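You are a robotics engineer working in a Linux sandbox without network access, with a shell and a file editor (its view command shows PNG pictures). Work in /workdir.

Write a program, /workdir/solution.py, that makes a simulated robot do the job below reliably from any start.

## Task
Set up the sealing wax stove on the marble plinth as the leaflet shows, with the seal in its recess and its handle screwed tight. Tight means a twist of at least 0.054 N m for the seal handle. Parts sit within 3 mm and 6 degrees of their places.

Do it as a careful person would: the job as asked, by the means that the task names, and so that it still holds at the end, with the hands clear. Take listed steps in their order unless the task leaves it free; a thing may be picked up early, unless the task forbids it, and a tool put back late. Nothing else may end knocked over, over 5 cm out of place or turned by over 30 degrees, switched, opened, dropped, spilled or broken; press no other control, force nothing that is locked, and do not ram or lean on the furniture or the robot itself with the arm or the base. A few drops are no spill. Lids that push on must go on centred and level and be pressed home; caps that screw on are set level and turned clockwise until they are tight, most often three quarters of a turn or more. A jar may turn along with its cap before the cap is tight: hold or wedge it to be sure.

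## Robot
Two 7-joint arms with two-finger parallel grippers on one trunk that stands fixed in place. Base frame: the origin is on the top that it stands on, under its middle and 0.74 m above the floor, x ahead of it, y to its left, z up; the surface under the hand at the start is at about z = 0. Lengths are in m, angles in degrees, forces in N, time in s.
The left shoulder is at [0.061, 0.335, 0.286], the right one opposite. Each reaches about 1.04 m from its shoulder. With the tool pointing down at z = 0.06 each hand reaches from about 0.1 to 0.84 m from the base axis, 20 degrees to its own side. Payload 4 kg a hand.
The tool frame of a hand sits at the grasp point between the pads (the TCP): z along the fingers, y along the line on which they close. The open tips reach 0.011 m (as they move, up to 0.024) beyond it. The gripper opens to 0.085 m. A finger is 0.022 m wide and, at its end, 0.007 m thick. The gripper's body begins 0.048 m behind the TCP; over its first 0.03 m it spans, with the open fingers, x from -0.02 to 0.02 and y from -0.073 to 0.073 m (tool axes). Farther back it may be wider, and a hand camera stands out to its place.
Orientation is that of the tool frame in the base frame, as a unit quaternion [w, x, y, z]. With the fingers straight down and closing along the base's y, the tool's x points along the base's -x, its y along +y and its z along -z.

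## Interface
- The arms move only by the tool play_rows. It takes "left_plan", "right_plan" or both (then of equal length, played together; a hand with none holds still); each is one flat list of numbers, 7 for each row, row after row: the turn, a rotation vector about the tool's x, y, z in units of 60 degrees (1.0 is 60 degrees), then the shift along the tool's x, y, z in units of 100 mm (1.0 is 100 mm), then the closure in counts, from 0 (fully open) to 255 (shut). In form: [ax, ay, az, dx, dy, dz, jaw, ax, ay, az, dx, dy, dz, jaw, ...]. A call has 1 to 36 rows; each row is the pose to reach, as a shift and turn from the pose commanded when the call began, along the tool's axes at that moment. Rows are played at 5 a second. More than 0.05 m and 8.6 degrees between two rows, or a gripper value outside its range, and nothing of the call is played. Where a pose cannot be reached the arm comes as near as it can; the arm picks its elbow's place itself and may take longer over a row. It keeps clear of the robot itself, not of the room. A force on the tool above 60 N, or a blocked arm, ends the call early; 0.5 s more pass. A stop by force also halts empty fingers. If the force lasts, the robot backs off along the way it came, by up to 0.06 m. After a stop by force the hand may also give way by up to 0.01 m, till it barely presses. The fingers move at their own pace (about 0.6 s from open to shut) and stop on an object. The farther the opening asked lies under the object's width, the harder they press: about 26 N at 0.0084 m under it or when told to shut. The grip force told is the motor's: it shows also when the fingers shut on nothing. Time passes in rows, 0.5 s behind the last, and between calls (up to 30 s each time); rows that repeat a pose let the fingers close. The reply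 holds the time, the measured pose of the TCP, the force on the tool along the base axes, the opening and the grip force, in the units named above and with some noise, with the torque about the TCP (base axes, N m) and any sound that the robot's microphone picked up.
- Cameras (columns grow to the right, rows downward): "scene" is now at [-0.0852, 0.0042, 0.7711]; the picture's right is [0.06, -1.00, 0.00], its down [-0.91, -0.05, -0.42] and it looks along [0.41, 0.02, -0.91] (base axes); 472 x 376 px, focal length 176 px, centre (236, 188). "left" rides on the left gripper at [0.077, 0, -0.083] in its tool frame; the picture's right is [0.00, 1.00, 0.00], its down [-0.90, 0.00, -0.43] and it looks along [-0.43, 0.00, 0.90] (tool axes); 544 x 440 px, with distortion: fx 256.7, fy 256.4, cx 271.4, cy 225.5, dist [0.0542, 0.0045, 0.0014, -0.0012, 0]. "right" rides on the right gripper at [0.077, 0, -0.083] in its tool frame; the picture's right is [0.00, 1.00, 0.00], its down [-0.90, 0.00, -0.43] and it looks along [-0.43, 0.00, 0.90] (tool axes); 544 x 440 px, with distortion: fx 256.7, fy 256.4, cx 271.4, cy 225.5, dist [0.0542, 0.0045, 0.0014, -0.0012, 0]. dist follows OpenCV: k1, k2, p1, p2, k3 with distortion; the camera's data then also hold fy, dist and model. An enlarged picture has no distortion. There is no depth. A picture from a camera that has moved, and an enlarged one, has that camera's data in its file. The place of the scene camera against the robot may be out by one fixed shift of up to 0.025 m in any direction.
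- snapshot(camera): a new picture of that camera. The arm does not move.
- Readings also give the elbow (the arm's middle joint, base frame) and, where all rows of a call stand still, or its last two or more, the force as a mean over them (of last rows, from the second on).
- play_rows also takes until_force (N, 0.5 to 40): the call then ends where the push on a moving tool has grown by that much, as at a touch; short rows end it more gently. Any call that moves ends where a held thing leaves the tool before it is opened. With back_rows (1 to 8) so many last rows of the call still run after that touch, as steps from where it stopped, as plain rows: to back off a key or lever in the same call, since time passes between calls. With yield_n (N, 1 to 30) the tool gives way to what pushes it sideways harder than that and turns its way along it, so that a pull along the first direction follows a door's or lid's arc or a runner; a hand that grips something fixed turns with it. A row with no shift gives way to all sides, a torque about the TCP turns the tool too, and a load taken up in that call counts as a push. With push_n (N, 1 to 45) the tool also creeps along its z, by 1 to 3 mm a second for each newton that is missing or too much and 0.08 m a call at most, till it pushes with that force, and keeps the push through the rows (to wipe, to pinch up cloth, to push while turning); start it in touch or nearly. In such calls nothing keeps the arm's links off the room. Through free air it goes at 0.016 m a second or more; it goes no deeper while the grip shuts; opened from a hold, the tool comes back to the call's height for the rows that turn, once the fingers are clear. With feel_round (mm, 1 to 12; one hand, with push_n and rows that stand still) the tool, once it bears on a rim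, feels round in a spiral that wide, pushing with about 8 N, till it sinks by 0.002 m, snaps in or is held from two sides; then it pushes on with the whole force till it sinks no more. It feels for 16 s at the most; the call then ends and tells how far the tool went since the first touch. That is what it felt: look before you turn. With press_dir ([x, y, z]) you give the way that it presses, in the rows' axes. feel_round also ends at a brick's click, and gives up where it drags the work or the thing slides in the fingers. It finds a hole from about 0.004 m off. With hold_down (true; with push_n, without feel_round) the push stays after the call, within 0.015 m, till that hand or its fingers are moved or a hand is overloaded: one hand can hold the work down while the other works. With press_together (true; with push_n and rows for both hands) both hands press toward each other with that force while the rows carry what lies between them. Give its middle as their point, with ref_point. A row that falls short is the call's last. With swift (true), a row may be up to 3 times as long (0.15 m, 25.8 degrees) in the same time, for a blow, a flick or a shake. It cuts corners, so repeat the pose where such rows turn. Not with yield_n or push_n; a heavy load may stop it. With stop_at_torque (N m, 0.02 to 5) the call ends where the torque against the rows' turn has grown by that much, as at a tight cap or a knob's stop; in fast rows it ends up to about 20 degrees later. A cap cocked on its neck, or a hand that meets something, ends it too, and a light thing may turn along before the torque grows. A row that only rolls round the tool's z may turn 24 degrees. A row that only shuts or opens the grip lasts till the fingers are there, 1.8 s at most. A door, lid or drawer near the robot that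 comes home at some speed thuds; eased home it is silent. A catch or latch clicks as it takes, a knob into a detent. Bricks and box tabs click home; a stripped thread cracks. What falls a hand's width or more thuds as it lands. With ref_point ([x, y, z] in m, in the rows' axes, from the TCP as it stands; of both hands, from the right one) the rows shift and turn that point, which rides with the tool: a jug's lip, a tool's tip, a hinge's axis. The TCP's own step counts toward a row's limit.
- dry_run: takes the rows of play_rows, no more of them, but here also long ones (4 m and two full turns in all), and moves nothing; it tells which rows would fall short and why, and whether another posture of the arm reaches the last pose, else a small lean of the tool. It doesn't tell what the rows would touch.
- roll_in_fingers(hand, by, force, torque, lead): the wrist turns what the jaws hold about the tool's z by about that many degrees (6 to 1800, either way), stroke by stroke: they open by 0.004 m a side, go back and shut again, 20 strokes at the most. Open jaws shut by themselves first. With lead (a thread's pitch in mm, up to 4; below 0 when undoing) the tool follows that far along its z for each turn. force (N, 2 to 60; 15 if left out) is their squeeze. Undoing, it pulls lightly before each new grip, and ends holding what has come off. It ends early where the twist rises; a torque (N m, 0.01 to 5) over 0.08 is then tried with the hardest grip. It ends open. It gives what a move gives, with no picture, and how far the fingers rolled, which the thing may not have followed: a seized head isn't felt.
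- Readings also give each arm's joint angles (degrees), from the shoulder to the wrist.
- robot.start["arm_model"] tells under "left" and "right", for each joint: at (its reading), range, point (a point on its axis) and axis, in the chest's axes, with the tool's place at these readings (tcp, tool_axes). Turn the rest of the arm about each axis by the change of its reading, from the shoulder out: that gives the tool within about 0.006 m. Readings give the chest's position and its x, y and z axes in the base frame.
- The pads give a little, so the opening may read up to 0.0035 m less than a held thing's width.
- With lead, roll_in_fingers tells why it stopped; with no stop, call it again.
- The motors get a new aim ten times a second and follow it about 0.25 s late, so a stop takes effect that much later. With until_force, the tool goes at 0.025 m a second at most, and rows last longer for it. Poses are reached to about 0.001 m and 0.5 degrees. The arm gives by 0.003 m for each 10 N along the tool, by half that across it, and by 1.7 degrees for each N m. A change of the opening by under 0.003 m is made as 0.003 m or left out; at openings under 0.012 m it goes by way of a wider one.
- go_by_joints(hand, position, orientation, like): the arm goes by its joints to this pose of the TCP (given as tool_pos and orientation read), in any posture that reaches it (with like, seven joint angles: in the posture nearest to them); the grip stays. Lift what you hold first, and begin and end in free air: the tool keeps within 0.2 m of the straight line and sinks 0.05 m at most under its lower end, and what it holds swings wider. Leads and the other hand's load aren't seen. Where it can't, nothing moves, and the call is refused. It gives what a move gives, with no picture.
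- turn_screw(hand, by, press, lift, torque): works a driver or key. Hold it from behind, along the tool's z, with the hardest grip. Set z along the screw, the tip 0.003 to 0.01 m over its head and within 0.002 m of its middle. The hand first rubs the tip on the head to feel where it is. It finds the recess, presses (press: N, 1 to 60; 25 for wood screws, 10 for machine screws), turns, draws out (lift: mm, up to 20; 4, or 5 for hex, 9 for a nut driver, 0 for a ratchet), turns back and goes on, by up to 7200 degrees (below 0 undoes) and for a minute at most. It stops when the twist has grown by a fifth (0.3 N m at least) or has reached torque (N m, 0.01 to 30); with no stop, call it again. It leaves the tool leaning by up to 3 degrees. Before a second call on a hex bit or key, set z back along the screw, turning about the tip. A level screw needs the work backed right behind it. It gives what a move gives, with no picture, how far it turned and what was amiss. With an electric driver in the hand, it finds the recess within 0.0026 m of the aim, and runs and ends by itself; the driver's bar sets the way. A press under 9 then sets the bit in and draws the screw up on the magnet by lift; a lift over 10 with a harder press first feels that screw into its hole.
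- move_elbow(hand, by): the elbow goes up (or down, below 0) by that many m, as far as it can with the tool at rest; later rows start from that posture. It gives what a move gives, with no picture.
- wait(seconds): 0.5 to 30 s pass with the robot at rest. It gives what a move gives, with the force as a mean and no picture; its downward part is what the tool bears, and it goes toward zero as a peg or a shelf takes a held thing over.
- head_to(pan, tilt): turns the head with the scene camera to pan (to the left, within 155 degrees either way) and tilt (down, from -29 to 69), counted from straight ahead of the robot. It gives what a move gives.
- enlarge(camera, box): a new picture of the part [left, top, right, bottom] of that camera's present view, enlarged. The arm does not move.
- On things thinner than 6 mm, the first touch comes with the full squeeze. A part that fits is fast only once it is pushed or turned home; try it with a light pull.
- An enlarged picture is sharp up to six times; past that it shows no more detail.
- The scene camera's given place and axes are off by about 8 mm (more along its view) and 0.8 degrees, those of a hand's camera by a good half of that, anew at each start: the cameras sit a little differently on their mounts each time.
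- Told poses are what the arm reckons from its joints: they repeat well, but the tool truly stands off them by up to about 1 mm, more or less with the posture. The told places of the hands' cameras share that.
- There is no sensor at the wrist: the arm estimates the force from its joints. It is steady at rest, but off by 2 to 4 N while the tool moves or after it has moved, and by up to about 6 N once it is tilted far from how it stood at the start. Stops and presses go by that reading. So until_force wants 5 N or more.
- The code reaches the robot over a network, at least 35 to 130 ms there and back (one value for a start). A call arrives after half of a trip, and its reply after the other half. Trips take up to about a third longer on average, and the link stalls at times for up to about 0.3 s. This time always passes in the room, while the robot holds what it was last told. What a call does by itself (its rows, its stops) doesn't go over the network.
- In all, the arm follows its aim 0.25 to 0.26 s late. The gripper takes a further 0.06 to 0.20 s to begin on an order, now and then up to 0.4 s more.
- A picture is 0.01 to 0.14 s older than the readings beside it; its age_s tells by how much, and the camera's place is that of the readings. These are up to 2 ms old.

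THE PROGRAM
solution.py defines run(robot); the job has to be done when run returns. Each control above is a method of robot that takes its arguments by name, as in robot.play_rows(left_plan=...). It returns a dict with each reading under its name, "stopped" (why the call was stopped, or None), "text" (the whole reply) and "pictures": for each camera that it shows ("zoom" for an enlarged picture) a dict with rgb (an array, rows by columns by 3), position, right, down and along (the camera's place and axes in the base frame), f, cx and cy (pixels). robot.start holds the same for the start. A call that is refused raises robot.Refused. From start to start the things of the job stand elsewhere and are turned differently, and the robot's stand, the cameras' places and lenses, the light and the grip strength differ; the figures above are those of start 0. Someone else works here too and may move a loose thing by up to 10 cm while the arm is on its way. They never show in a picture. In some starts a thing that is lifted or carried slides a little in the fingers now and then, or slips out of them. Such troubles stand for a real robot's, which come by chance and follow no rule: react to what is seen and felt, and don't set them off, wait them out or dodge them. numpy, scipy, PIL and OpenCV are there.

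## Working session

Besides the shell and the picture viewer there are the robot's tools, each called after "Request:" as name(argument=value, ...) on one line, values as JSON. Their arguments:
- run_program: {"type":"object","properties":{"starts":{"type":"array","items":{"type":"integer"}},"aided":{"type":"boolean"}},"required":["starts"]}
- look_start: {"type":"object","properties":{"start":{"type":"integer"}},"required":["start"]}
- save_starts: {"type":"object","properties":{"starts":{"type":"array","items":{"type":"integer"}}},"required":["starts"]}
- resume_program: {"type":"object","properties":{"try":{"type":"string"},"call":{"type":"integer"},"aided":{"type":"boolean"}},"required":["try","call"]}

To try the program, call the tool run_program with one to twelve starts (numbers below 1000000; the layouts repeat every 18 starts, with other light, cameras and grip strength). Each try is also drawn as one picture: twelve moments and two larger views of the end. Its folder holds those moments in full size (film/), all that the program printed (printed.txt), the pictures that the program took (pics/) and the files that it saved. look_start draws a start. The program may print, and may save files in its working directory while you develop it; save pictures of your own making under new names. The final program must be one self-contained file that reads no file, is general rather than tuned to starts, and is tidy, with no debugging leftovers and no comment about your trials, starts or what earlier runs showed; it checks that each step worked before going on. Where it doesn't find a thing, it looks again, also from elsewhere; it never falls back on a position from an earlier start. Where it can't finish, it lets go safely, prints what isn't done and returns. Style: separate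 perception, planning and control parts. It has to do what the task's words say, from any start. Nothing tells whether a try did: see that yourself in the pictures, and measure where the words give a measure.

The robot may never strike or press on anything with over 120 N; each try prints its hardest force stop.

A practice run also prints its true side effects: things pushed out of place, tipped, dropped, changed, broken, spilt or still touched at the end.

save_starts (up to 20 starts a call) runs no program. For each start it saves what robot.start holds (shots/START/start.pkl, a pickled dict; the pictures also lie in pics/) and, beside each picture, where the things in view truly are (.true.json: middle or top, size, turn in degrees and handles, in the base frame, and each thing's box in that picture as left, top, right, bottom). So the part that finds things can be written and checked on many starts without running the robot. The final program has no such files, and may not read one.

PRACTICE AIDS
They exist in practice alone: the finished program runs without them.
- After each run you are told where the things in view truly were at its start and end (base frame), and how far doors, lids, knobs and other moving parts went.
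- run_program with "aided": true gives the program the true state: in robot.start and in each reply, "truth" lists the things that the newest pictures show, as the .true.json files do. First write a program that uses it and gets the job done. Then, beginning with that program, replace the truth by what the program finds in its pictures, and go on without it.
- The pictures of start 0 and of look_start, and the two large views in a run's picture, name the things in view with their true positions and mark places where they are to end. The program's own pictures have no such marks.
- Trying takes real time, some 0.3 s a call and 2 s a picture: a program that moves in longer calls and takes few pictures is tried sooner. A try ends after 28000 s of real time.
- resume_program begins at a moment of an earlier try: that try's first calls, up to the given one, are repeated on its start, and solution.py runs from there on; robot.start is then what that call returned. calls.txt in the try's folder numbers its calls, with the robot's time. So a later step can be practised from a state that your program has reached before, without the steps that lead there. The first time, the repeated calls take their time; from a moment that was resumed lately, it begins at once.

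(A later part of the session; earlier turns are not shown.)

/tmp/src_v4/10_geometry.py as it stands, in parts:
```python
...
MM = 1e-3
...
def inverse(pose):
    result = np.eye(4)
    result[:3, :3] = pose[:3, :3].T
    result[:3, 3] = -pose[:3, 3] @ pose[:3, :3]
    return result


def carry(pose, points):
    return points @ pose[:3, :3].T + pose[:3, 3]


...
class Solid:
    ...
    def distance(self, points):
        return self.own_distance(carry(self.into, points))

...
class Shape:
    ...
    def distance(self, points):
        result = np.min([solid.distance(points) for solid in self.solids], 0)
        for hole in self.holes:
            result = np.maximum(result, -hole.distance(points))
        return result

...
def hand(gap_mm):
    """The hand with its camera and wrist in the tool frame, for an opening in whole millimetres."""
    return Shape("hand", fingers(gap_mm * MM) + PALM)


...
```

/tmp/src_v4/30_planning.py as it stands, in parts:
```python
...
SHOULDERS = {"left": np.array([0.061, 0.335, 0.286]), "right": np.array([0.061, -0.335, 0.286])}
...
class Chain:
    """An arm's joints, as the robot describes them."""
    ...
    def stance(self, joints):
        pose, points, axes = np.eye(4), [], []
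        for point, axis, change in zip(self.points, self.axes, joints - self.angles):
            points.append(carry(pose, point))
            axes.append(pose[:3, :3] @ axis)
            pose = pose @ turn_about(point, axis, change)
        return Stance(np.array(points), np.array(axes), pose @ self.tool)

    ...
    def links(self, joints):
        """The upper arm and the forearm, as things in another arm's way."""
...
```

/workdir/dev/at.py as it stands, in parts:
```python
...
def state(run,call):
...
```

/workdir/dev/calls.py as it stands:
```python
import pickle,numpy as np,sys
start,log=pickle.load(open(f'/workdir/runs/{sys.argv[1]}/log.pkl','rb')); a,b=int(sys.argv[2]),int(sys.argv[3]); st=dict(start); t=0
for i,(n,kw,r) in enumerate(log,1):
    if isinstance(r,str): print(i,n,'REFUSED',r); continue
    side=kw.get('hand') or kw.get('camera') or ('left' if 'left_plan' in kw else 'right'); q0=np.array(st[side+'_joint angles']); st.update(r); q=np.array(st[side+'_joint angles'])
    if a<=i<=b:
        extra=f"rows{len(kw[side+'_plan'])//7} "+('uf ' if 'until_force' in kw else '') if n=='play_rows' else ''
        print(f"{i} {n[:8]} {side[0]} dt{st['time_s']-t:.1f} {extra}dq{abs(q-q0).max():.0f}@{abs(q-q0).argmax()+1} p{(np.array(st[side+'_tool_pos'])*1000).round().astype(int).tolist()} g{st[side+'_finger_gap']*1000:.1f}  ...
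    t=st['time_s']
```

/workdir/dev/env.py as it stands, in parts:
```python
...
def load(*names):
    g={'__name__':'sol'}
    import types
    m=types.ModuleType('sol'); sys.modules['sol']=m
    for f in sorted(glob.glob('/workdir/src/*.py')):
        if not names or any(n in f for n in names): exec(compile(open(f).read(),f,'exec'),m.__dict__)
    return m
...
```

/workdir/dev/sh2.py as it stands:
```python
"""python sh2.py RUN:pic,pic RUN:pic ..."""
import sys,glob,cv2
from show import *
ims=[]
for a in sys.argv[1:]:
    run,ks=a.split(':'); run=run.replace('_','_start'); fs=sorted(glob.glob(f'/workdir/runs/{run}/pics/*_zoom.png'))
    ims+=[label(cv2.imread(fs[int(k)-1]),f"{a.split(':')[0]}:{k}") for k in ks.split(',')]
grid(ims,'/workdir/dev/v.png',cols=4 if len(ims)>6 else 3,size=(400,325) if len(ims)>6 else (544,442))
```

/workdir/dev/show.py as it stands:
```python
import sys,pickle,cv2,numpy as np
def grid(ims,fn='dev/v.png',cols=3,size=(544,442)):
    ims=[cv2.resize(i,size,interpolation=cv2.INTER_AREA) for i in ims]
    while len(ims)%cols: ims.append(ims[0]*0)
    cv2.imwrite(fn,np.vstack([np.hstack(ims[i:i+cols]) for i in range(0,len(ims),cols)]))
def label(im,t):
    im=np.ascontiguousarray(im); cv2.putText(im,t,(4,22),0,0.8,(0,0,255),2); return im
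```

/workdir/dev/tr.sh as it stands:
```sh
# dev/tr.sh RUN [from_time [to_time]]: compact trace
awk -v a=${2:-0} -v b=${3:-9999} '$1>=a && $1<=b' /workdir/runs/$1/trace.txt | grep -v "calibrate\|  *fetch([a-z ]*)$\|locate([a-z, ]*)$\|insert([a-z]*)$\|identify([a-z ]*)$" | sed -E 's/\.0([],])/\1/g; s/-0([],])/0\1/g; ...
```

```bash
cd /workdir && W=160 bash dev/tr.sh 020_start124 | grep -A60 "install(head" | grep -B60 -m1 "install(handle" | cut -c1-150; echo;  W=160 bash dev/tr.sh 020_start125 | grep -B8 -A12 "TROUBLE" | cut -c1-150; for r in runs/020_start*; do echo $r $(grep -c "" $r/trace.txt) $(grep "rolled" $r/trace.txt | cut -c1-60) $(grep -c "REFUSED" $r/trace.txt) $(grep -c "STOP play\|STOP go" $r/trace.txt); done
```

```text
 310.4 c196 p51 install(head)
 310.4 c196 p51 fetch(head) TROUBLE no hand can get at the head
 310.4 c196 p51 search(head)
 318.9 c197 p51 travel(right) ok [334,-108,327] lean7 j[35,10,-1,92,-4,84,-35]
 320.4 c200 p53 accept(head) ok s[0.57] [172.2,-110.2,12]
 329.3 c202 p53 travel(right) ok [300,-580,220] lean0 j[-48,11,-1,111,0,58,-104]
 336.7 c205 p53 travel(left) ok [163,-108,103] lean10 j[56,39,-41,106,47,50,72]
 337.6 c207 p54 accept(head) ok s[0.57,0.65] d[1.3,-1,0] r[0,0,0.1]
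 347.3 c208 p54 creep() ok left[0,-0.4,-0.1]
 348.4 c210 p55 sight_load(left) s[0.57,0.58] d[0,-0.2,-0.2] r[0.1,0.4,0] L[0.5,-0.4,-0.6] r[0.2,1.4,-0.1] gap24.0
 349.3 c211 p55 set_down(left)
 359.1 c218 p55 travel(left) ok [260,-76,50] lean50 j[23,63,-28,84,-17,66,133]
 360.0 c220 p56 sight_load(left) s[0.6,0.57] d[-0.1,0,0] r[0,0,0] L[-0.1,0,-0.6] r[0.1,1.4,0] gap24.0
 363.2 c221 p56 creep() ok left[-0.2,-0.1,7.7]
 366.2 c225 p57 accept(head) ok s[0.61] d[9.6,2.7,-4.3] r[-7.7,28.5,-0.2]
 371.2 c227 p57 travel(left) ok [250,-79,113] lean0 j[64,32,-1,102,1,46,99]
 372.1 c229 p58 accept(head) ok s[0.64,0.71] d[0.4,0.1,-0.1] r[0,0,-0.1]
 378.1 c230 p58 creep() ok left[-0.3,0.2,-0.3]
 379.4 c232 p59 sight_load(left) s[0.69,0.69] d[0.3,0.4,0] r[0.1,-0.4,-0.1] L[0.2,0.3,0] r[-0.1,-0.7,-0.4] gap24.0
 384.0 c235 p59 travel(left) ok [336,-181,80] lean1 j[62,49,1,75,-2,56,61]
 385.0 c237 p60 sight_load(left) s[0.62,0.63] d[-0.1,-0.1,-0.1] r[0,0,0] L[-0.2,-0.2,0.9] r[-2.4,1.9,0.1] gap24.0
 385.0 c237 p60 accept(plinth) ok s[0.73] d[-0.6,0,-0.4] r[-0.1,0,0]
 386.6 c238 p60 creep() ok left[0.4,0.1,0.3]
 387.5 c240 p61 sight_load(left) s[0.61,0.62] d[0,0,0] r[0,0,0] L[-0.2,-0.2,1.1] r[-2.5,1.4,0] gap24.0
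 387.5 c240 p61 accept(plinth) ok s[0.68] d[0.3,0.1,0] r[0,0,0]
 390.5 c241 p61 creep() ok left[0.1,-0.2,2.9]
 394.2 c245 p62 accept(plinth) ok s[0.7] d[-0.2,-0.1,0] r[0,0,0.1]
 394.2 c245 p62 is_seated(head) ok s[0.64] d[0.6,0.2,-0.5] r[-2.3,1.3,0.1]
 394.2 c245 p62 install(handle)

 172.9 c95 p31 sight_load(left) s[0.75,0.75] d[0,0,0] r[0,0,0] L[0.4,0.3,-0.5] r[-0.3,0.3,0] gap12.1
 172.9 c95 p31 accept(plinth) ok s[0.79] d[-0.2,0.1,0] r[0,0,0]
 176.0 c96 p31 creep() ok left[0.5,-0.3,3.1]
 179.5 c100 p32 accept(plinth) ok s[0.81] d[0.4,-0.2,-0.1] r[0,-0.1,0]
 179.5 c100 p32 is_seated(pillar) ok s[0.74] d[0.5,0.2,-0.1] r[0.1,-0.2,0]
 179.5 c100 p32 install(pillar)
 185.5 c101 p32 travel(left) ok [290,174,141] lean10 j[39,17,1,123,5,49,19]
 186.4 c103 p33 accept(pillar) NO s[0.46] d[-1.9,-2,0.3] r[9.2,-177.6,-5.7]
 186.4 c103 p33 locate(left,pillar) TROUBLE it is no longer where it was
 186.4 c103 p33 search(pillar)
 191.1 c104 p33 travel(left) ok [450,187,327] lean7 j[18,19,0,79,-2,88,-18]
 192.6 c107 p35 accept(pillar) ok s[0.66] [279.1,186.3,46]
 200.9 c109 p35 travel(left) ok [294,188,142] lean10 j[25,16,-1,124,-7,48,-26]
 201.8 c111 p36 accept(pillar) ok s[0.62] d[0.1,-1,0] r[0,0.3,0]
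 207.5 c112 p36 creep() ok left[-0.3,0.3,0.3]
 208.9 c114 p37 sight_load(left) s[0.54,0.57] d[0.5,0.2,-0.1] r[-0.3,0,0] L[-0.2,0.1,-0.9] r[-0.3,-0.5,0] gap12.1
 217.2 c120 p37 travel(left) ok [280,-195,107] lean10 j[62,46,1,77,-13,58,-85]
 218.1 c122 p38 sight_load(left) s[0.76,0.76] d[-0.1,0,0] r[0,0,0] L[-0.6,-0.3,-0.7] r[0.3,-0.3,0] gap12.1
 218.1 c122 p38 accept(plinth) ok s[0.76] d[-1.1,-0.9,0] r[0,0.1,0.2]
 219.6 c123 p38 creep() ok left[0,-0.1,0.6]
 220.5 c125 p39 sight_load(left) s[0.74,0.72] d[0,0,0] r[0,0,0] L[-0.6,-0.4,-0.8] r[0.3,-0.4,0] gap12.1
runs/020_start112 212 430.2 c235 p66 rolled 890.0 strokes 6 493.6 c236 p66 rolled 543.0 strokes 6 0 1
runs/020_start116 220 490.1 c258 p65 rolled 930.0 strokes 6 542.4 c259 p65 rolled 503.0 strokes 5 0 1
runs/020_start117 289 543.1 c297 p75 rolled 830.0 strokes 6 607.3 c298 p75 rolled 605.0 strokes 6 0 0
runs/020_start123 245 579.3 c300 p78 rolled 890.0 strokes 6 641.4 c301 p78 rolled 560.0 strokes 6 0 2
runs/020_start124 246 561.9 c305 p74 rolled 800.0 strokes 5 626.2 c306 p74 rolled 631.0 strokes 6 0 0
runs/020_start125 237 532.4 c279 p72 rolled 1030.0 strokes 6 583.7 c280 p72 rolled 406.0 strokes 5 0 0
```

```bash
cd /workdir && W=160 bash dev/tr.sh 020_start112 20 110 | grep -A16 "install(tea" | cut -c1-170; python dev/calls.py 020_start112 18 34 | cut -c1-220; W=160 bash dev/tr.sh 020_start117 | grep -B14 -A22 "TROUBLE" | cut -c1-150; grep -h "STOP play\|STOP go" runs/020_start116/trace.txt runs/020_start123/trace.txt | cut -c1-200
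```

```text
 21.6 c18 p14 install(tea light)
 66.3 c19 p14 travel(right) ok [300,-580,220] lean0 j[-46,11,0,111,0,58,-74]
 70.3 c21 p14 travel(left) ok [421,-48,113] lean0 j[46,40,0,86,0,54,-67]
 71.3 c23 p15 accept(tea light) ok s[0.85] d[0.1,-0.2,-0.3] r[-0.1,-0.1,0]
 75.8 c24 p15 creep() ok left[-0.1,0.6,-0.3]
 79.6 c27 p15 fetch(tea light) TROUBLE the fingers didn't get hold of it
 82.9 c28 p15 travel(left) ok [421,-48,113] lean0 j[46,40,-1,86,1,54,-38]
 83.8 c32 p18 accept(tea light) ok s[0.84] d[-17,-69.7,0.1] r[0,-0.1,0]
 87.9 c33 p18 travel(left) ok [404,-118,113] lean0 j[52,45,0,76,0,59,-29]
 88.8 c35 p19 accept(tea light) ok s[0.85] d[0,0.1,0.2] r[0,0.2,0]
 93.2 c36 p19 creep() ok left[0,0.4,-0.1]
 94.3 c38 p20 sight_load(left) s[0.82,0.82] d[-0.4,0.5,0] r[0,-0.1,0] L[-0.4,0.5,0] r[0,-0.1,0] gap37.7
 98.2 c41 p20 travel(left) ok [300,-30,84] lean0 j[55,34,-1,107,0,39,-12]
 99.1 c43 p21 sight_load(left) s[0.55,0.55] d[0,0,0.1] r[0.1,0,0] L[0,0.1,0] r[0.3,0.2,0] gap37.7
 99.1 c43 p21 accept(plinth) ok s[0.79] d[-0.1,0.3,0] r[-0.1,-0.1,-0.1]
 100.6 c44 p21 creep() ok left[-0.7,0.1,-0.2]
 101.5 c46 p22 sight_load(left) s[0.59,0.6] d[0,0,0] r[0,0,0] L[-0.1,0.1,0] r[0.2,0.2,0] gap37.7
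18 enlarge r dt0.0 dq0@1 p[387, -210, 357] g85.2 F[0.6, 1.4, 1.0] gf0.1  
19 go_by_jo r dt44.7 dq63@1 p[300, -581, 220] g85.2 F[0.3, 1.7, 1.0] gf0.0  
20 play_row l dt1.2 rows2 dq0@1 p[387, 160, 357] g47.3 F[-1.4, 0.1, -0.5] gf0.0  
21 go_by_jo l dt2.8 dq42@7 p[421, -48, 113] g47.3 F[-0.4, -0.4, 0.2] gf0.0  
22 play_row l dt1.0 rows2 dq0@1 p[421, -48, 113] g47.3 F[-0.6, -0.1, 0.3] gf0.1  
23 enlarge l dt0.0 dq0@1 p[421, -48, 113] g47.3 F[-0.6, -0.1, 0.3] gf0.1  
24 play_row l dt4.5 rows8 uf dq10@6 p[421, -47, 43] g47.3 F[-0.9, 0.3, 1.1] gf0.0  
25 play_row l dt1.5 rows2 dq0@1 p[421, -47, 43] g0.0 F[-0.8, 0.2, 1.1] gf27.3  
26 play_row l dt1.4 rows2 dq0@1 p[421, -47, 43] g46.8 F[-0.8, 0.2, 1.1] gf0.0  
27 play_row l dt0.9 rows2 dq9@6 p[422, -47, 113] g46.8 F[0.2, -1.0, -0.6] gf0.0  
28 go_by_jo l dt3.3 dq28@7 p[421, -48, 114] g46.8 F[-0.1, 0.2, 0.2] gf0.1  
29 play_row l dt0.9 rows2 dq0@1 p[421, -48, 114] g46.8 F[0.0, 0.3, 0.2] gf0.1  
30 enlarge l dt0.0 dq0@1 p[421, -48, 114] g46.8 F[0.0, 0.3, 0.2] gf0.1  
31 enlarge l dt0.0 dq0@1 p[421, -48, 114] g46.8 F[0.0, 0.3, 0.2] gf0.1  
32 enlarge l dt0.0 dq0@1 p[421, -48, 114] g46.8 F[0.0, 0.3, 0.2] gf0.1  
33 go_by_jo l dt4.1 dq10@4 p[404, -118, 113] g46.8 F[-0.3, -0.1, -0.1] gf0.0  
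34 play_row l dt0.9 rows2 dq0@2 p[404, -118, 113] g46.8 F[0.2, 0.1, 0.3] gf0.1  
 610.3 c302 p76 accept(plinth) ok s[0.64] d[0.8,0,-0.2] r[0,0.1,0]
 610.3 c302 p76 is_seated(handle) ok s[0.53] d[0.1,0.5,0.2] r[-0.7,0.1,0]
 618.3 c303 p76 travel(left) ok [310,-44,182] lean25 j[45,18,1,118,-36,32,-106]
 619.7 c305 p77 accept(plinth) ok s[0.71] d[-1.2,1.2,-0.2] r[0,-0.1,0]
 619.7 c305 p77 handle_height(handle) 0.8 s[0.61]
 622.8 c306 p77 travel(left) ok [277,-122,216] lean15 j[60,22,1,98,-11,47,-142]
 623.8 c308 p78 accept(plinth) ok s[0.78] d[-0.2,-0.3,0.3] r[0.1,0.1,0]
 623.8 c308 p78 is_seated(plate) ok s[0.76] d[0.5,-0.4,0.2] r[0,0.2,-0.4]
 625.2 c309 p78 travel(left) ok [264,-155,223] lean15 j[64,25,2,93,-10,49,-147]
 626.1 c311 p79 accept(plinth) ok s[0.74] d[0,-0.1,-0.1] r[0,0,0]
 635.7 c312 p79 travel(left) ok [264,-234,201] lean0 j[70,44,0,60,0,76,20]
 636.7 c314 p80 accept(plinth) ok s[0.67] d[1.5,-0.6,-0.1] r[-0.1,0,0.1]
 636.7 c314 p80 is_seated(spoon) NO s[0.07,0.07] d[-0.4,-4.1,-0.8] r[6.1,33.1,-4.6]
 636.7 c314 p80 install(spoon)
 636.7 c314 p80 fetch(spoon) TROUBLE no hand can get at the spoon
 636.7 c314 p80 search(spoon)
 642.7 c315 p80 travel(left) ok [302,-225,303] lean12 j[73,40,2,51,10,86,-72]
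 643.7 c318 p82 accept(spoon) ok s[0.7] [346.5,-183.1,33.2]
 659.9 c320 p82 travel(left) ok [300,580,220] lean0 j[-44,11,3,111,-1,58,-12]
 665.7 c323 p82 travel(right) ok [400,-201,109] lean24 j[-8,45,-37,96,15,69,107]
 666.6 c325 p83 accept(spoon) ok s[0.77] d[-0.9,-0.9,-0.2] r[2.4,-2.2,-1]
 670.7 c326 p83 creep() ok left[-0.9,0.1,-0.3]
 671.8 c328 p84 sight_load(right) s[0.83,0.84] d[-0.7,0.2,0] r[0,-0.1,0.4] L[-0.3,0.1,0.9] r[-1.5,-1.6,0.9] gap12.5
 685.9 c338 p84 travel(right) ok [258,-241,140] lean7 j[28,8,-2,136,7,42,33] cpu1.6
 686.9 c340 p85 sight_load(right) s[0.82,0.86] d[0,0.1,0.1] r[0,0,0.1] L[0.1,0.2,1.4] r[-2.1,1.5,0.2] gap12.5
 686.9 c340 p85 accept(plinth) ok s[0.83] d[-0.5,0.2,0.2] r[0,0,-0.1]
 688.5 c341 p85 creep() ok left[-0.4,0.1,0.1]
 689.4 c343 p86 sight_load(right) s[0.83,0.86] d[0,0,0] r[0,0,0.1] L[0.1,0,1.2] r[-1.9,1.4,0.1] gap12.5
 689.4 c343 p86 accept(plinth) ok s[0.74] d[-0.3,0.1,-0.1] r[0,0,0]
 692.4 c344 p86 creep() ok left[-0.2,-0.1,-0.1]
 695.4 c348 p87 accept(plinth) ok s[0.5] d[-0.1,-0.2,0.2] r[0,0,0]
 697.4 c349 p87 travel(right) ok [264,-155,223] lean15 j[50,9,-1,115,10,68,34]
 699.0 c351 p88 accept(plinth) ok s[0.76] d[-0.6,-0.6,-0.2] r[0,-0.1,0.1]
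 699.0 c351 p88 is_seated(spoon) NO s[0.72,0.76] d[0.3,-2.7,-1.3] r[9.1,-3.8,0.8]
 702.6 c353 p88 POSTURE off [5,0,5,0,0,0,1]
 702.6 c353 p88 travel(right) ok [261,-232,182] lean10 j[39,5,6,129,7,54,32]
 703.5 c355 p89 accept(spoon) ok s[0.73] d[-0.1,-0.3,-1] r[0.3,0.4,-0.1]
 125.0 c58  p21   STOP play_rows stopped in row 3 (left hand): it sank and bears again, or is held from two sides; the commanded pose is now the measured one
 314.7 c191 p55  STOP play_rows stopped in row 1 (left hand): the held thing left the tool; the commanded pose is now the measured one
 317.5 c193 p55   STOP go_by_joints stopped (left hand): the held thing left the tool; the commanded pose is now the measured one
```

```bash
cd /workdir && W=160 bash dev/tr.sh 020_start117 297 545 | grep "travel\|install\|set_down\|screw\|POST" | cut -c1-150; W=160 bash dev/tr.sh 020_start117 700 | cut -c1-150; python dev/sh2.py 020_117:52,56,60,65,69,73,75,76,77,78,87,88; ls runs/020_start117/film
```

```text
 297.0 c184 p52 install(head)
 302.5 c186 p52 travel(right) ok [158,-81,113] lean10 j[66,20,-1,126,-2,43,-9]
 319.6 c194 p54 travel(right) ok [309,-108,80] lean10 j[44,30,-1,117,7,42,18]
 329.4 c204 p57 install(handle)
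 337.0 c206 p57 travel(right) ok [300,-580,220] lean0 j[-44,11,3,112,0,57,47]
 347.0 c210 p57 travel(left) ok [156,-258,108] lean25 j[68,46,-35,93,64,47,52]
 358.4 c216 p59 set_down(left)
 372.2 c226 p59 travel(left) ok [205,26,85] lean63 j[-11,72,-54,111,-3,49,119] cpu2.0
 388.2 c237 p63 travel(left) ok [300,580,220] lean0 j[-47,11,0,112,0,57,76]
 394.9 c239 p63 travel(right) ok [137,28,102] lean10 j[70,28,-1,114,-12,44,-51]
 403.2 c245 p65 set_down(right)
 408.4 c248 p65 travel(right) ok [185,5,55] lean26 j[69,45,-1,97,1,64,-1]
 423.7 c257 p67 travel(right) ok [300,-580,220] lean0 j[-44,11,3,111,-1,58,47]
 430.3 c259 p67 travel(left) ok [172,-39,102] lean30 j[64,49,-32,89,32,82,1]
 440.6 c265 p69 set_down(left)
 451.3 c270 p69 travel(left) ok [200,25,85] lean54 j[-14,66,-58,122,2,32,108]
 462.4 c279 p71 travel(left) ok [184,5,152] lean0 j[28,29,-57,117,31,51,98]
 476.1 c290 p73 travel(left) ok [309,-107,139] lean0 j[59,36,-3,89,2,55,95]
 482.4 c296 p75 screw_in(left)
 702.6 c353 p88 POSTURE off [5,0,5,0,0,0,1]
 702.6 c353 p88 travel(right) ok [261,-232,182] lean10 j[39,5,6,129,7,54,32]
 703.5 c355 p89 accept(spoon) ok s[0.73] d[-0.1,-0.3,-1] r[0.3,0.4,-0.1]
 707.6 c356 p89 creep() ok left[-0.6,-1.1,-0.5]
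 708.7 c358 p90 sight_load(right) s[0.72,0.74] d[-0.3,-0.2,0.4] r[0,-0.1,-0.2] L[-0.3,-0.2,0.9] r[-0.8,-0.2,-0.2] gap12.5
 711.9 c361 p90 travel(right) ok [258,-238,138] lean20 j[38,18,0,128,12,53,22]
 712.9 c363 p91 sight_load(right) s[0.63,0.65] d[0,0,0] r[0,0,0] L[0,0.1,0.4] r[-0.7,-0.2,0.1] gap12.5
 712.9 c363 p91 accept(plinth) ok s[0.59] d[0.3,-0.2,0] r[0,0,0]
 714.5 c364 p91 creep() ok left[-0.1,0.2,0.4]
 715.4 c366 p92 sight_load(right) s[0.67,0.67] d[0,0,0] r[0,0,0] L[0,0,0.5] r[-0.9,-0.1,0] gap12.5
 715.4 c366 p92 accept(plinth) ok s[0.45] d[-0.2,-0.3,0.1] r[0,0,-0.3]
 718.4 c367 p92 creep() ok left[-0.3,-0.2,-0.1]
 721.4 c371 p93 accept(plinth) ok s[0.56] d[0.3,0.9,0] r[0,0,0.3]
 721.4 c371 p93 is_seated(spoon) ok s[0.71] d[0.1,-0.9,0] r[0,0.5,1.3]
 721.4 c372 p94 accept(plinth) ok s[0.65] d[0,0,-0.1] r[0,0,0]
 721.4 c372 p94 is_seated(plate) ok s[0.86] d[0.2,0,0.1] r[-0.2,0.1,-0.2]
 721.4 c373 p95 accept(plinth) ok s[0.57] d[-0.1,0,0] r[0,0,0]
 721.4 c373 p95 is_seated(spoon) ok s[0.72] d[0.2,-0.9,0.1] r[0,0.5,1.3]
 721.4 c373 p95 withdraw()
 727.8 c375 p95 travel(right) ok [300,-580,220] lean0 j[-45,11,2,111,-1,58,48]
 727.8 c375 p95 END cpu 132
00_0s.png
01_31s.png
02_70s.png
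03_92s.png
04_123s.png
05_156s.png
06_214s.png
07_268s.png
08_334s.png
09_420s.png
10_607s.png
11_728s.png
```

View /workdir/dev/v.png

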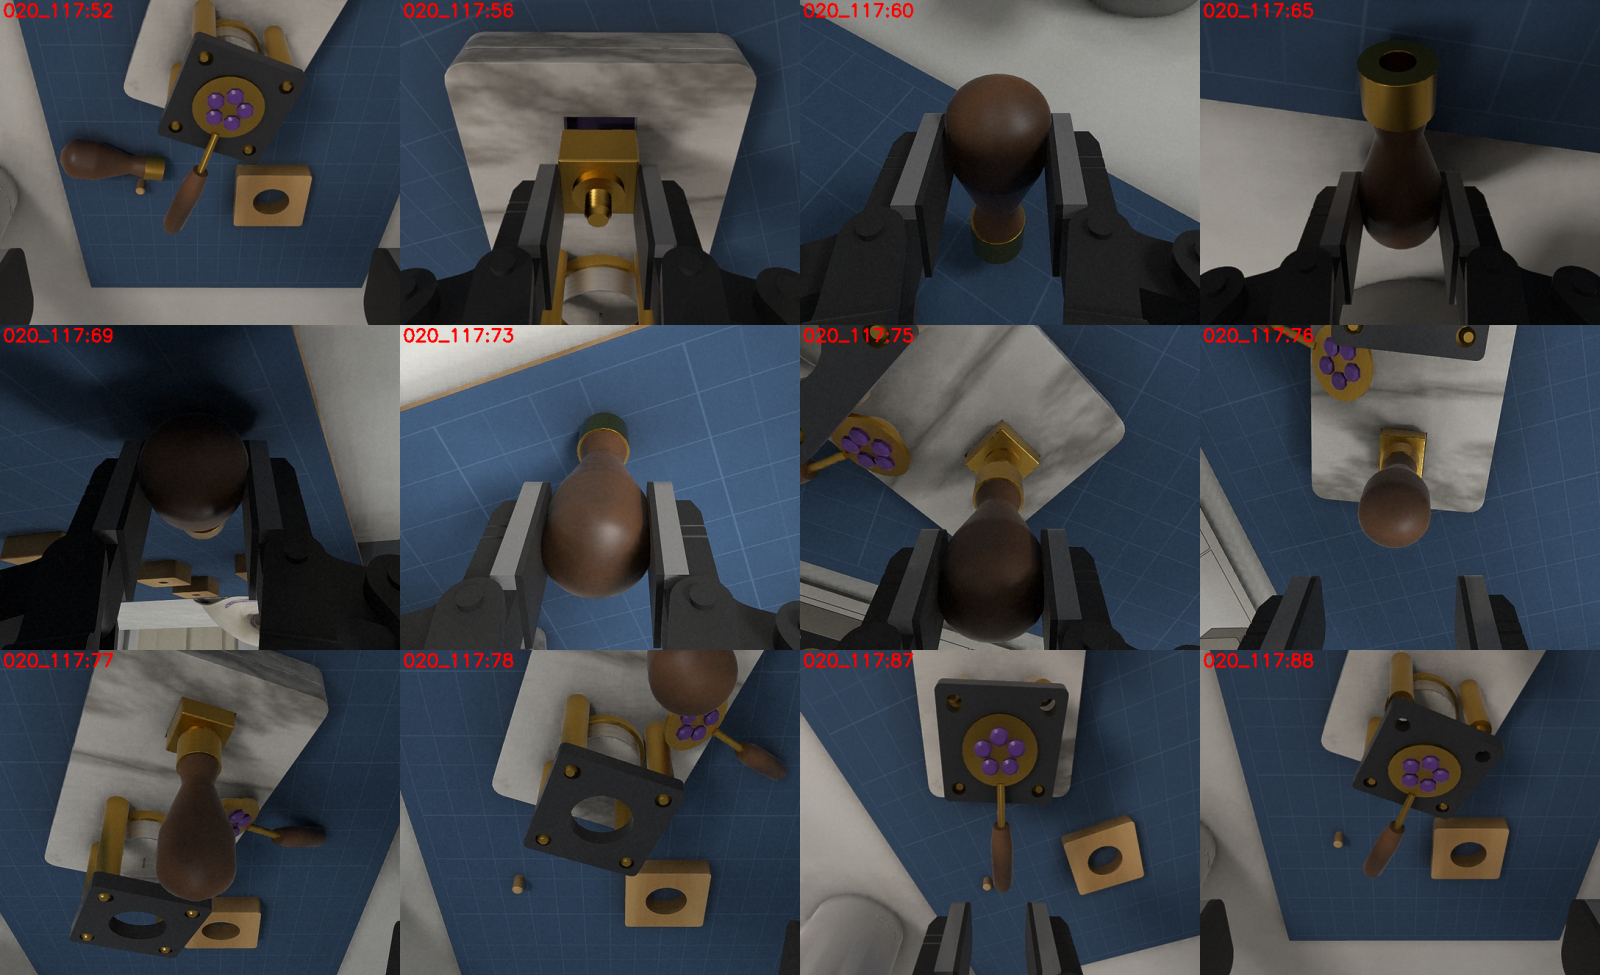

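```bash
cd /workdir/dev && cat > near.py <<'E'
"""near.py RUN call_for_state a b part: least distance of the hands, links to a part along the logged moves"""
from at import *
run,c,a,b,name=sys.argv[1],*map(int,sys.argv[2:5]),sys.argv[5]
sc,T,arms,V,P=state(run,c); start,log=pickle.load(open(f'/workdir/runs/{run}/log.pkl','rb')); st=dict(start)
CH={s:Chain(start['arm_model'][s],start['chest position']) for s in SHOULDERS}; things=[t for t in T if name in t.shape.name]
for i,(n,kw,r) in enumerate(log,1):
    if isinstance(r,str): continue
    side=kw.get('hand') or kw.get('camera') or ('left' if 'left_plan' in kw else 'right'); q0=np.array(st[side+'_joint angles']); st.update(r); q=np.array(st[side+'_joint angles'])
    if a<=i<=b and abs(q-q0).max()>1:
        H=hand(round(st[side+'_finger_gap']/MM)); best=(9,)
        for u in np.linspace(0,1,25):
            j=q0+(q-q0)*u; tool=CH[side].stance(j).tool
            for th in things:
                loc=carry(inverse(tool)@th.pose,th.shape.skin); d=H.distance(loc); dl=min(l.distance(carry(th.pose,th.shape.skin)).min() for l in CH[side].links(j))
                best=min(best,(min(d.min(),dl),u,tuple((loc[d.argmin()]/MM).round()),dl<d.min()))
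        if best[0]<0.04: print(i,n[:8],side,st['time_s'],f'{best[0]/MM:.0f}mm u{best[1]:.2f}',np.array(best[2]),best[3],st[side+'_ft_force'],r.get('heard',''))
E
python near.py 020_start117 200 200 297 spoon; python calls.py 020_start117 341 349 | cut -c1-200; python calls.py 020_start117 174 179 | cut -c1-200; python - <<'E'
import pickle
s,L=pickle.load(open('/workdir/runs/020_start117/log.pkl','rb'))
for i,(n,kw,r) in enumerate(L,1):
    if not isinstance(r,str) and any(w in r['text'].lower() for w in ('heard','sound','thud','click')): print(i,n,r['time_s'],[l for l in r['text'].split('\n') if any(w in l.lower() for w in ('heard','sound','thud','click'))])
E
```

```text
replay ended: end
209 go_by_jo left 345.8 26mm u0.96 [11. 31. 48.] False [-1.8, -0.3, 0.6] 
210 go_by_jo left 347.0 23mm u0.25 [-12. -22.  46.] False [-0.1, 0.9, 1.0] 
217 go_by_jo left 361.9 29mm u1.00 [-43. -30.  -2.] False [-1.6, -3.4, 0.5] 
218 go_by_jo left 363.1 21mm u0.42 [-30. -26.  29.] False [-1.7, -1.2, 0.1] 
219 go_by_jo left 364.4 37mm u0.83 [-20. -27.  59.] False [-1.9, 0.1, 0.2] 
220 go_by_jo left 365.3 33mm u0.42 [-24. -52.  34.] False [-0.7, 2.0, -0.3] 
221 go_by_jo left 366.4 33mm u0.00 [-25. -73.   3.] False [0.1, 0.8, -1.4] 
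297 roll_in_ left 543.1 31mm u0.42 [-24. -81.  -4.] False [-1.0, 1.0, 1.3] 
341 play_row r dt1.6 rows3 uf dq2@7 p[257, -240, 135] g12.5 F[-0.1, 0.0, 2.2] gf27.5  
342 play_row r dt0.9 rows2 dq0@3 p[257, -240, 135] g12.5 F[0.1, 0.1, 2.1] gf26.9  
343 enlarge r dt0.0 dq0@1 p[257, -240, 135] g12.5 F[0.1, 0.1, 2.1] gf26.9  
344 play_row r dt3.0 rows10 uf dq5@6 p[256, -240, 119] g12.5 F[-0.7, -0.7, 3.5] gf27.2  
345 play_row r dt1.1 rows2 dq0@2 p[257, -240, 118] g20.9 F[-0.2, -0.5, 1.9] gf0.1  
346 play_row r dt0.9 rows2 dq18@6 p[260, -232, 189] g20.9 F[-1.3, 0.7, -1.0] gf0.1  
347 play_row r dt1.0 rows2 dq0@2 p[260, -232, 188] g20.9 F[-1.3, 0.7, -0.7] gf0.1  
348 enlarge r dt0.0 dq0@1 p[260, -232, 188] g20.9 F[-1.3, 0.7, -0.7] gf0.1  
349 go_by_jo r dt2.0 dq22@1 p[264, -155, 224] g20.9 F[-1.4, -0.1, -0.7] gf0.1  
174 play_row r dt1.6 rows3 uf dq1@6 p[256, -241, 137] g12.5 F[-0.5, -0.4, 1.9] gf26.6  
175 play_row r dt0.9 rows2 dq0@6 p[256, -241, 137] g12.5 F[-0.5, -0.3, 1.9] gf26.5  
176 enlarge r dt0.0 dq0@1 p[256, -241, 137] g12.5 F[-0.5, -0.3, 1.9] gf26.5  
177 play_row r dt3.0 rows10 uf dq4@6 p[257, -240, 121] g12.5 F[-0.3, -0.1, 1.0] gf26.6  
178 play_row r dt1.2 rows2 dq0@1 p[257, -240, 121] g21.2 F[-0.3, 0.1, 1.1] gf0.0  
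179 play_row r dt1.0 rows2 dq17@6 p[261, -232, 190] g21.2 F[-0.2, 0.2, -0.3] gf0.0  
```

```bash
cd /workdir/dev && python calls.py 020_start117 204 228 | cut -c1-150; python - <<'E'
from show import *
import glob,cv2
R='/workdir/runs/020_start117'; fs=sorted(glob.glob(R+'/pics/*_zoom.png'))
ims=[label(cv2.imread(fs[k-1]),str(k)) for k in (57,58,59,63)]
for f in ('08_334s','09_420s'):
    im=cv2.imread(f'{R}/film/{f}.png'); h,w=im.shape[:2]; ims.append(label(im[int(h*.2):int(h*.7),int(w*.3):int(w*.8)].copy(),f))
grid(ims,'/workdir/dev/v.png',cols=3,size=(544,442))
E
```

```text
204 enlarge r dt0.0 dq0@1 p[314, -97, 128] g33.1 F[0.1, -1.0, 0.3] gf0.1  
205 go_by_jo r dt4.9 dq45@1 p[408, -342, 175] g33.1 F[-0.7, 1.5, -1.7] gf0.1  
206 go_by_jo r dt2.7 dq43@1 p[300, -580, 220] g33.1 F[0.7, 0.5, -1.1] gf0.0  
207 play_row l dt2.4 rows2 dq0@1 p[300, 580, 220] g38.0 F[0.2, -0.8, -0.7] gf0.0  
208 go_by_jo l dt3.4 dq58@1 p[460, 231, 162] g38.0 F[-1.1, 0.1, -0.7] gf0.1  
209 go_by_jo l dt3.0 dq48@1 p[240, -211, 149] g38.0 F[-1.8, -0.3, 0.6] gf0.0  
210 go_by_jo l dt1.2 dq8@1 p[156, -258, 108] g38.0 F[-0.1, 0.9, 1.0] gf0.0  
211 play_row l dt0.9 rows2 dq0@6 p[156, -258, 108] g38.0 F[0.4, 0.8, 1.2] gf0.1  
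212 enlarge l dt0.0 dq0@1 p[156, -258, 108] g38.0 F[0.4, 0.8, 1.2] gf0.1  
213 play_row l dt8.2 rows8 uf dq7@2 p[178, -274, 44] g38.0 F[-3.0, 1.0, 1.9] gf0.2  
214 play_row l dt1.3 rows2 dq1@7 p[178, -274, 44] g28.4 F[-2.5, 0.0, 1.1] gf26.4  
215 enlarge l dt0.0 dq0@1 p[178, -274, 44] g28.4 F[-2.5, 0.0, 1.1] gf26.4  
216 play_row l dt1.0 rows1 dq2@7 p[178, -273, 60] g28.4 F[-1.1, 0.3, 0.5] gf27.3  
217 go_by_jo l dt3.5 dq10@7 p[204, -233, 85] g28.4 F[-1.6, -3.4, 0.5] gf26.4  
218 go_by_jo l dt1.2 dq10@7 p[212, -219, 157] g28.4 F[-1.7, -1.2, 0.1] gf26.5  
219 go_by_jo l dt1.3 dq12@1 p[238, -138, 149] g28.4 F[-1.9, 0.1, 0.2] gf26.9  
220 go_by_jo l dt0.9 dq5@1 p[241, -102, 100] g28.4 F[-0.7, 2.0, -0.3] gf27.2  
221 go_by_jo l dt1.1 dq8@1 p[238, -60, 108] g28.4 F[0.1, 0.8, -1.4] gf26.8  
222 go_by_jo l dt0.9 dq3@1 p[234, -42, 85] g28.4 F[1.3, -0.5, -1.3] gf26.8  
223 go_by_jo l dt1.1 dq6@1 p[225, -19, 92] g28.4 F[0.9, 2.3, -1.5] gf26.6  
224 go_by_jo l dt1.2 dq11@1 p[208, 10, 93] g28.4 F[0.4, 0.8, 0.3] gf26.8  
225 go_by_jo l dt1.3 dq14@1 p[198, 25, 92] g28.4 F[0.6, 1.9, -0.5] gf26.9  
226 go_by_jo l dt1.3 dq10@7 p[205, 26, 85] g28.4 F[-0.6, 1.8, 0.2] gf26.8  
227 play_row l dt0.9 rows2 dq0@4 p[205, 26, 85] g28.4 F[-0.6, 1.9, 0.1] gf27.2  
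228 enlarge l dt0.0 dq0@1 p[205, 26, 85] g28.4 F[-0.6, 1.9, 0.1] gf27.2  
```

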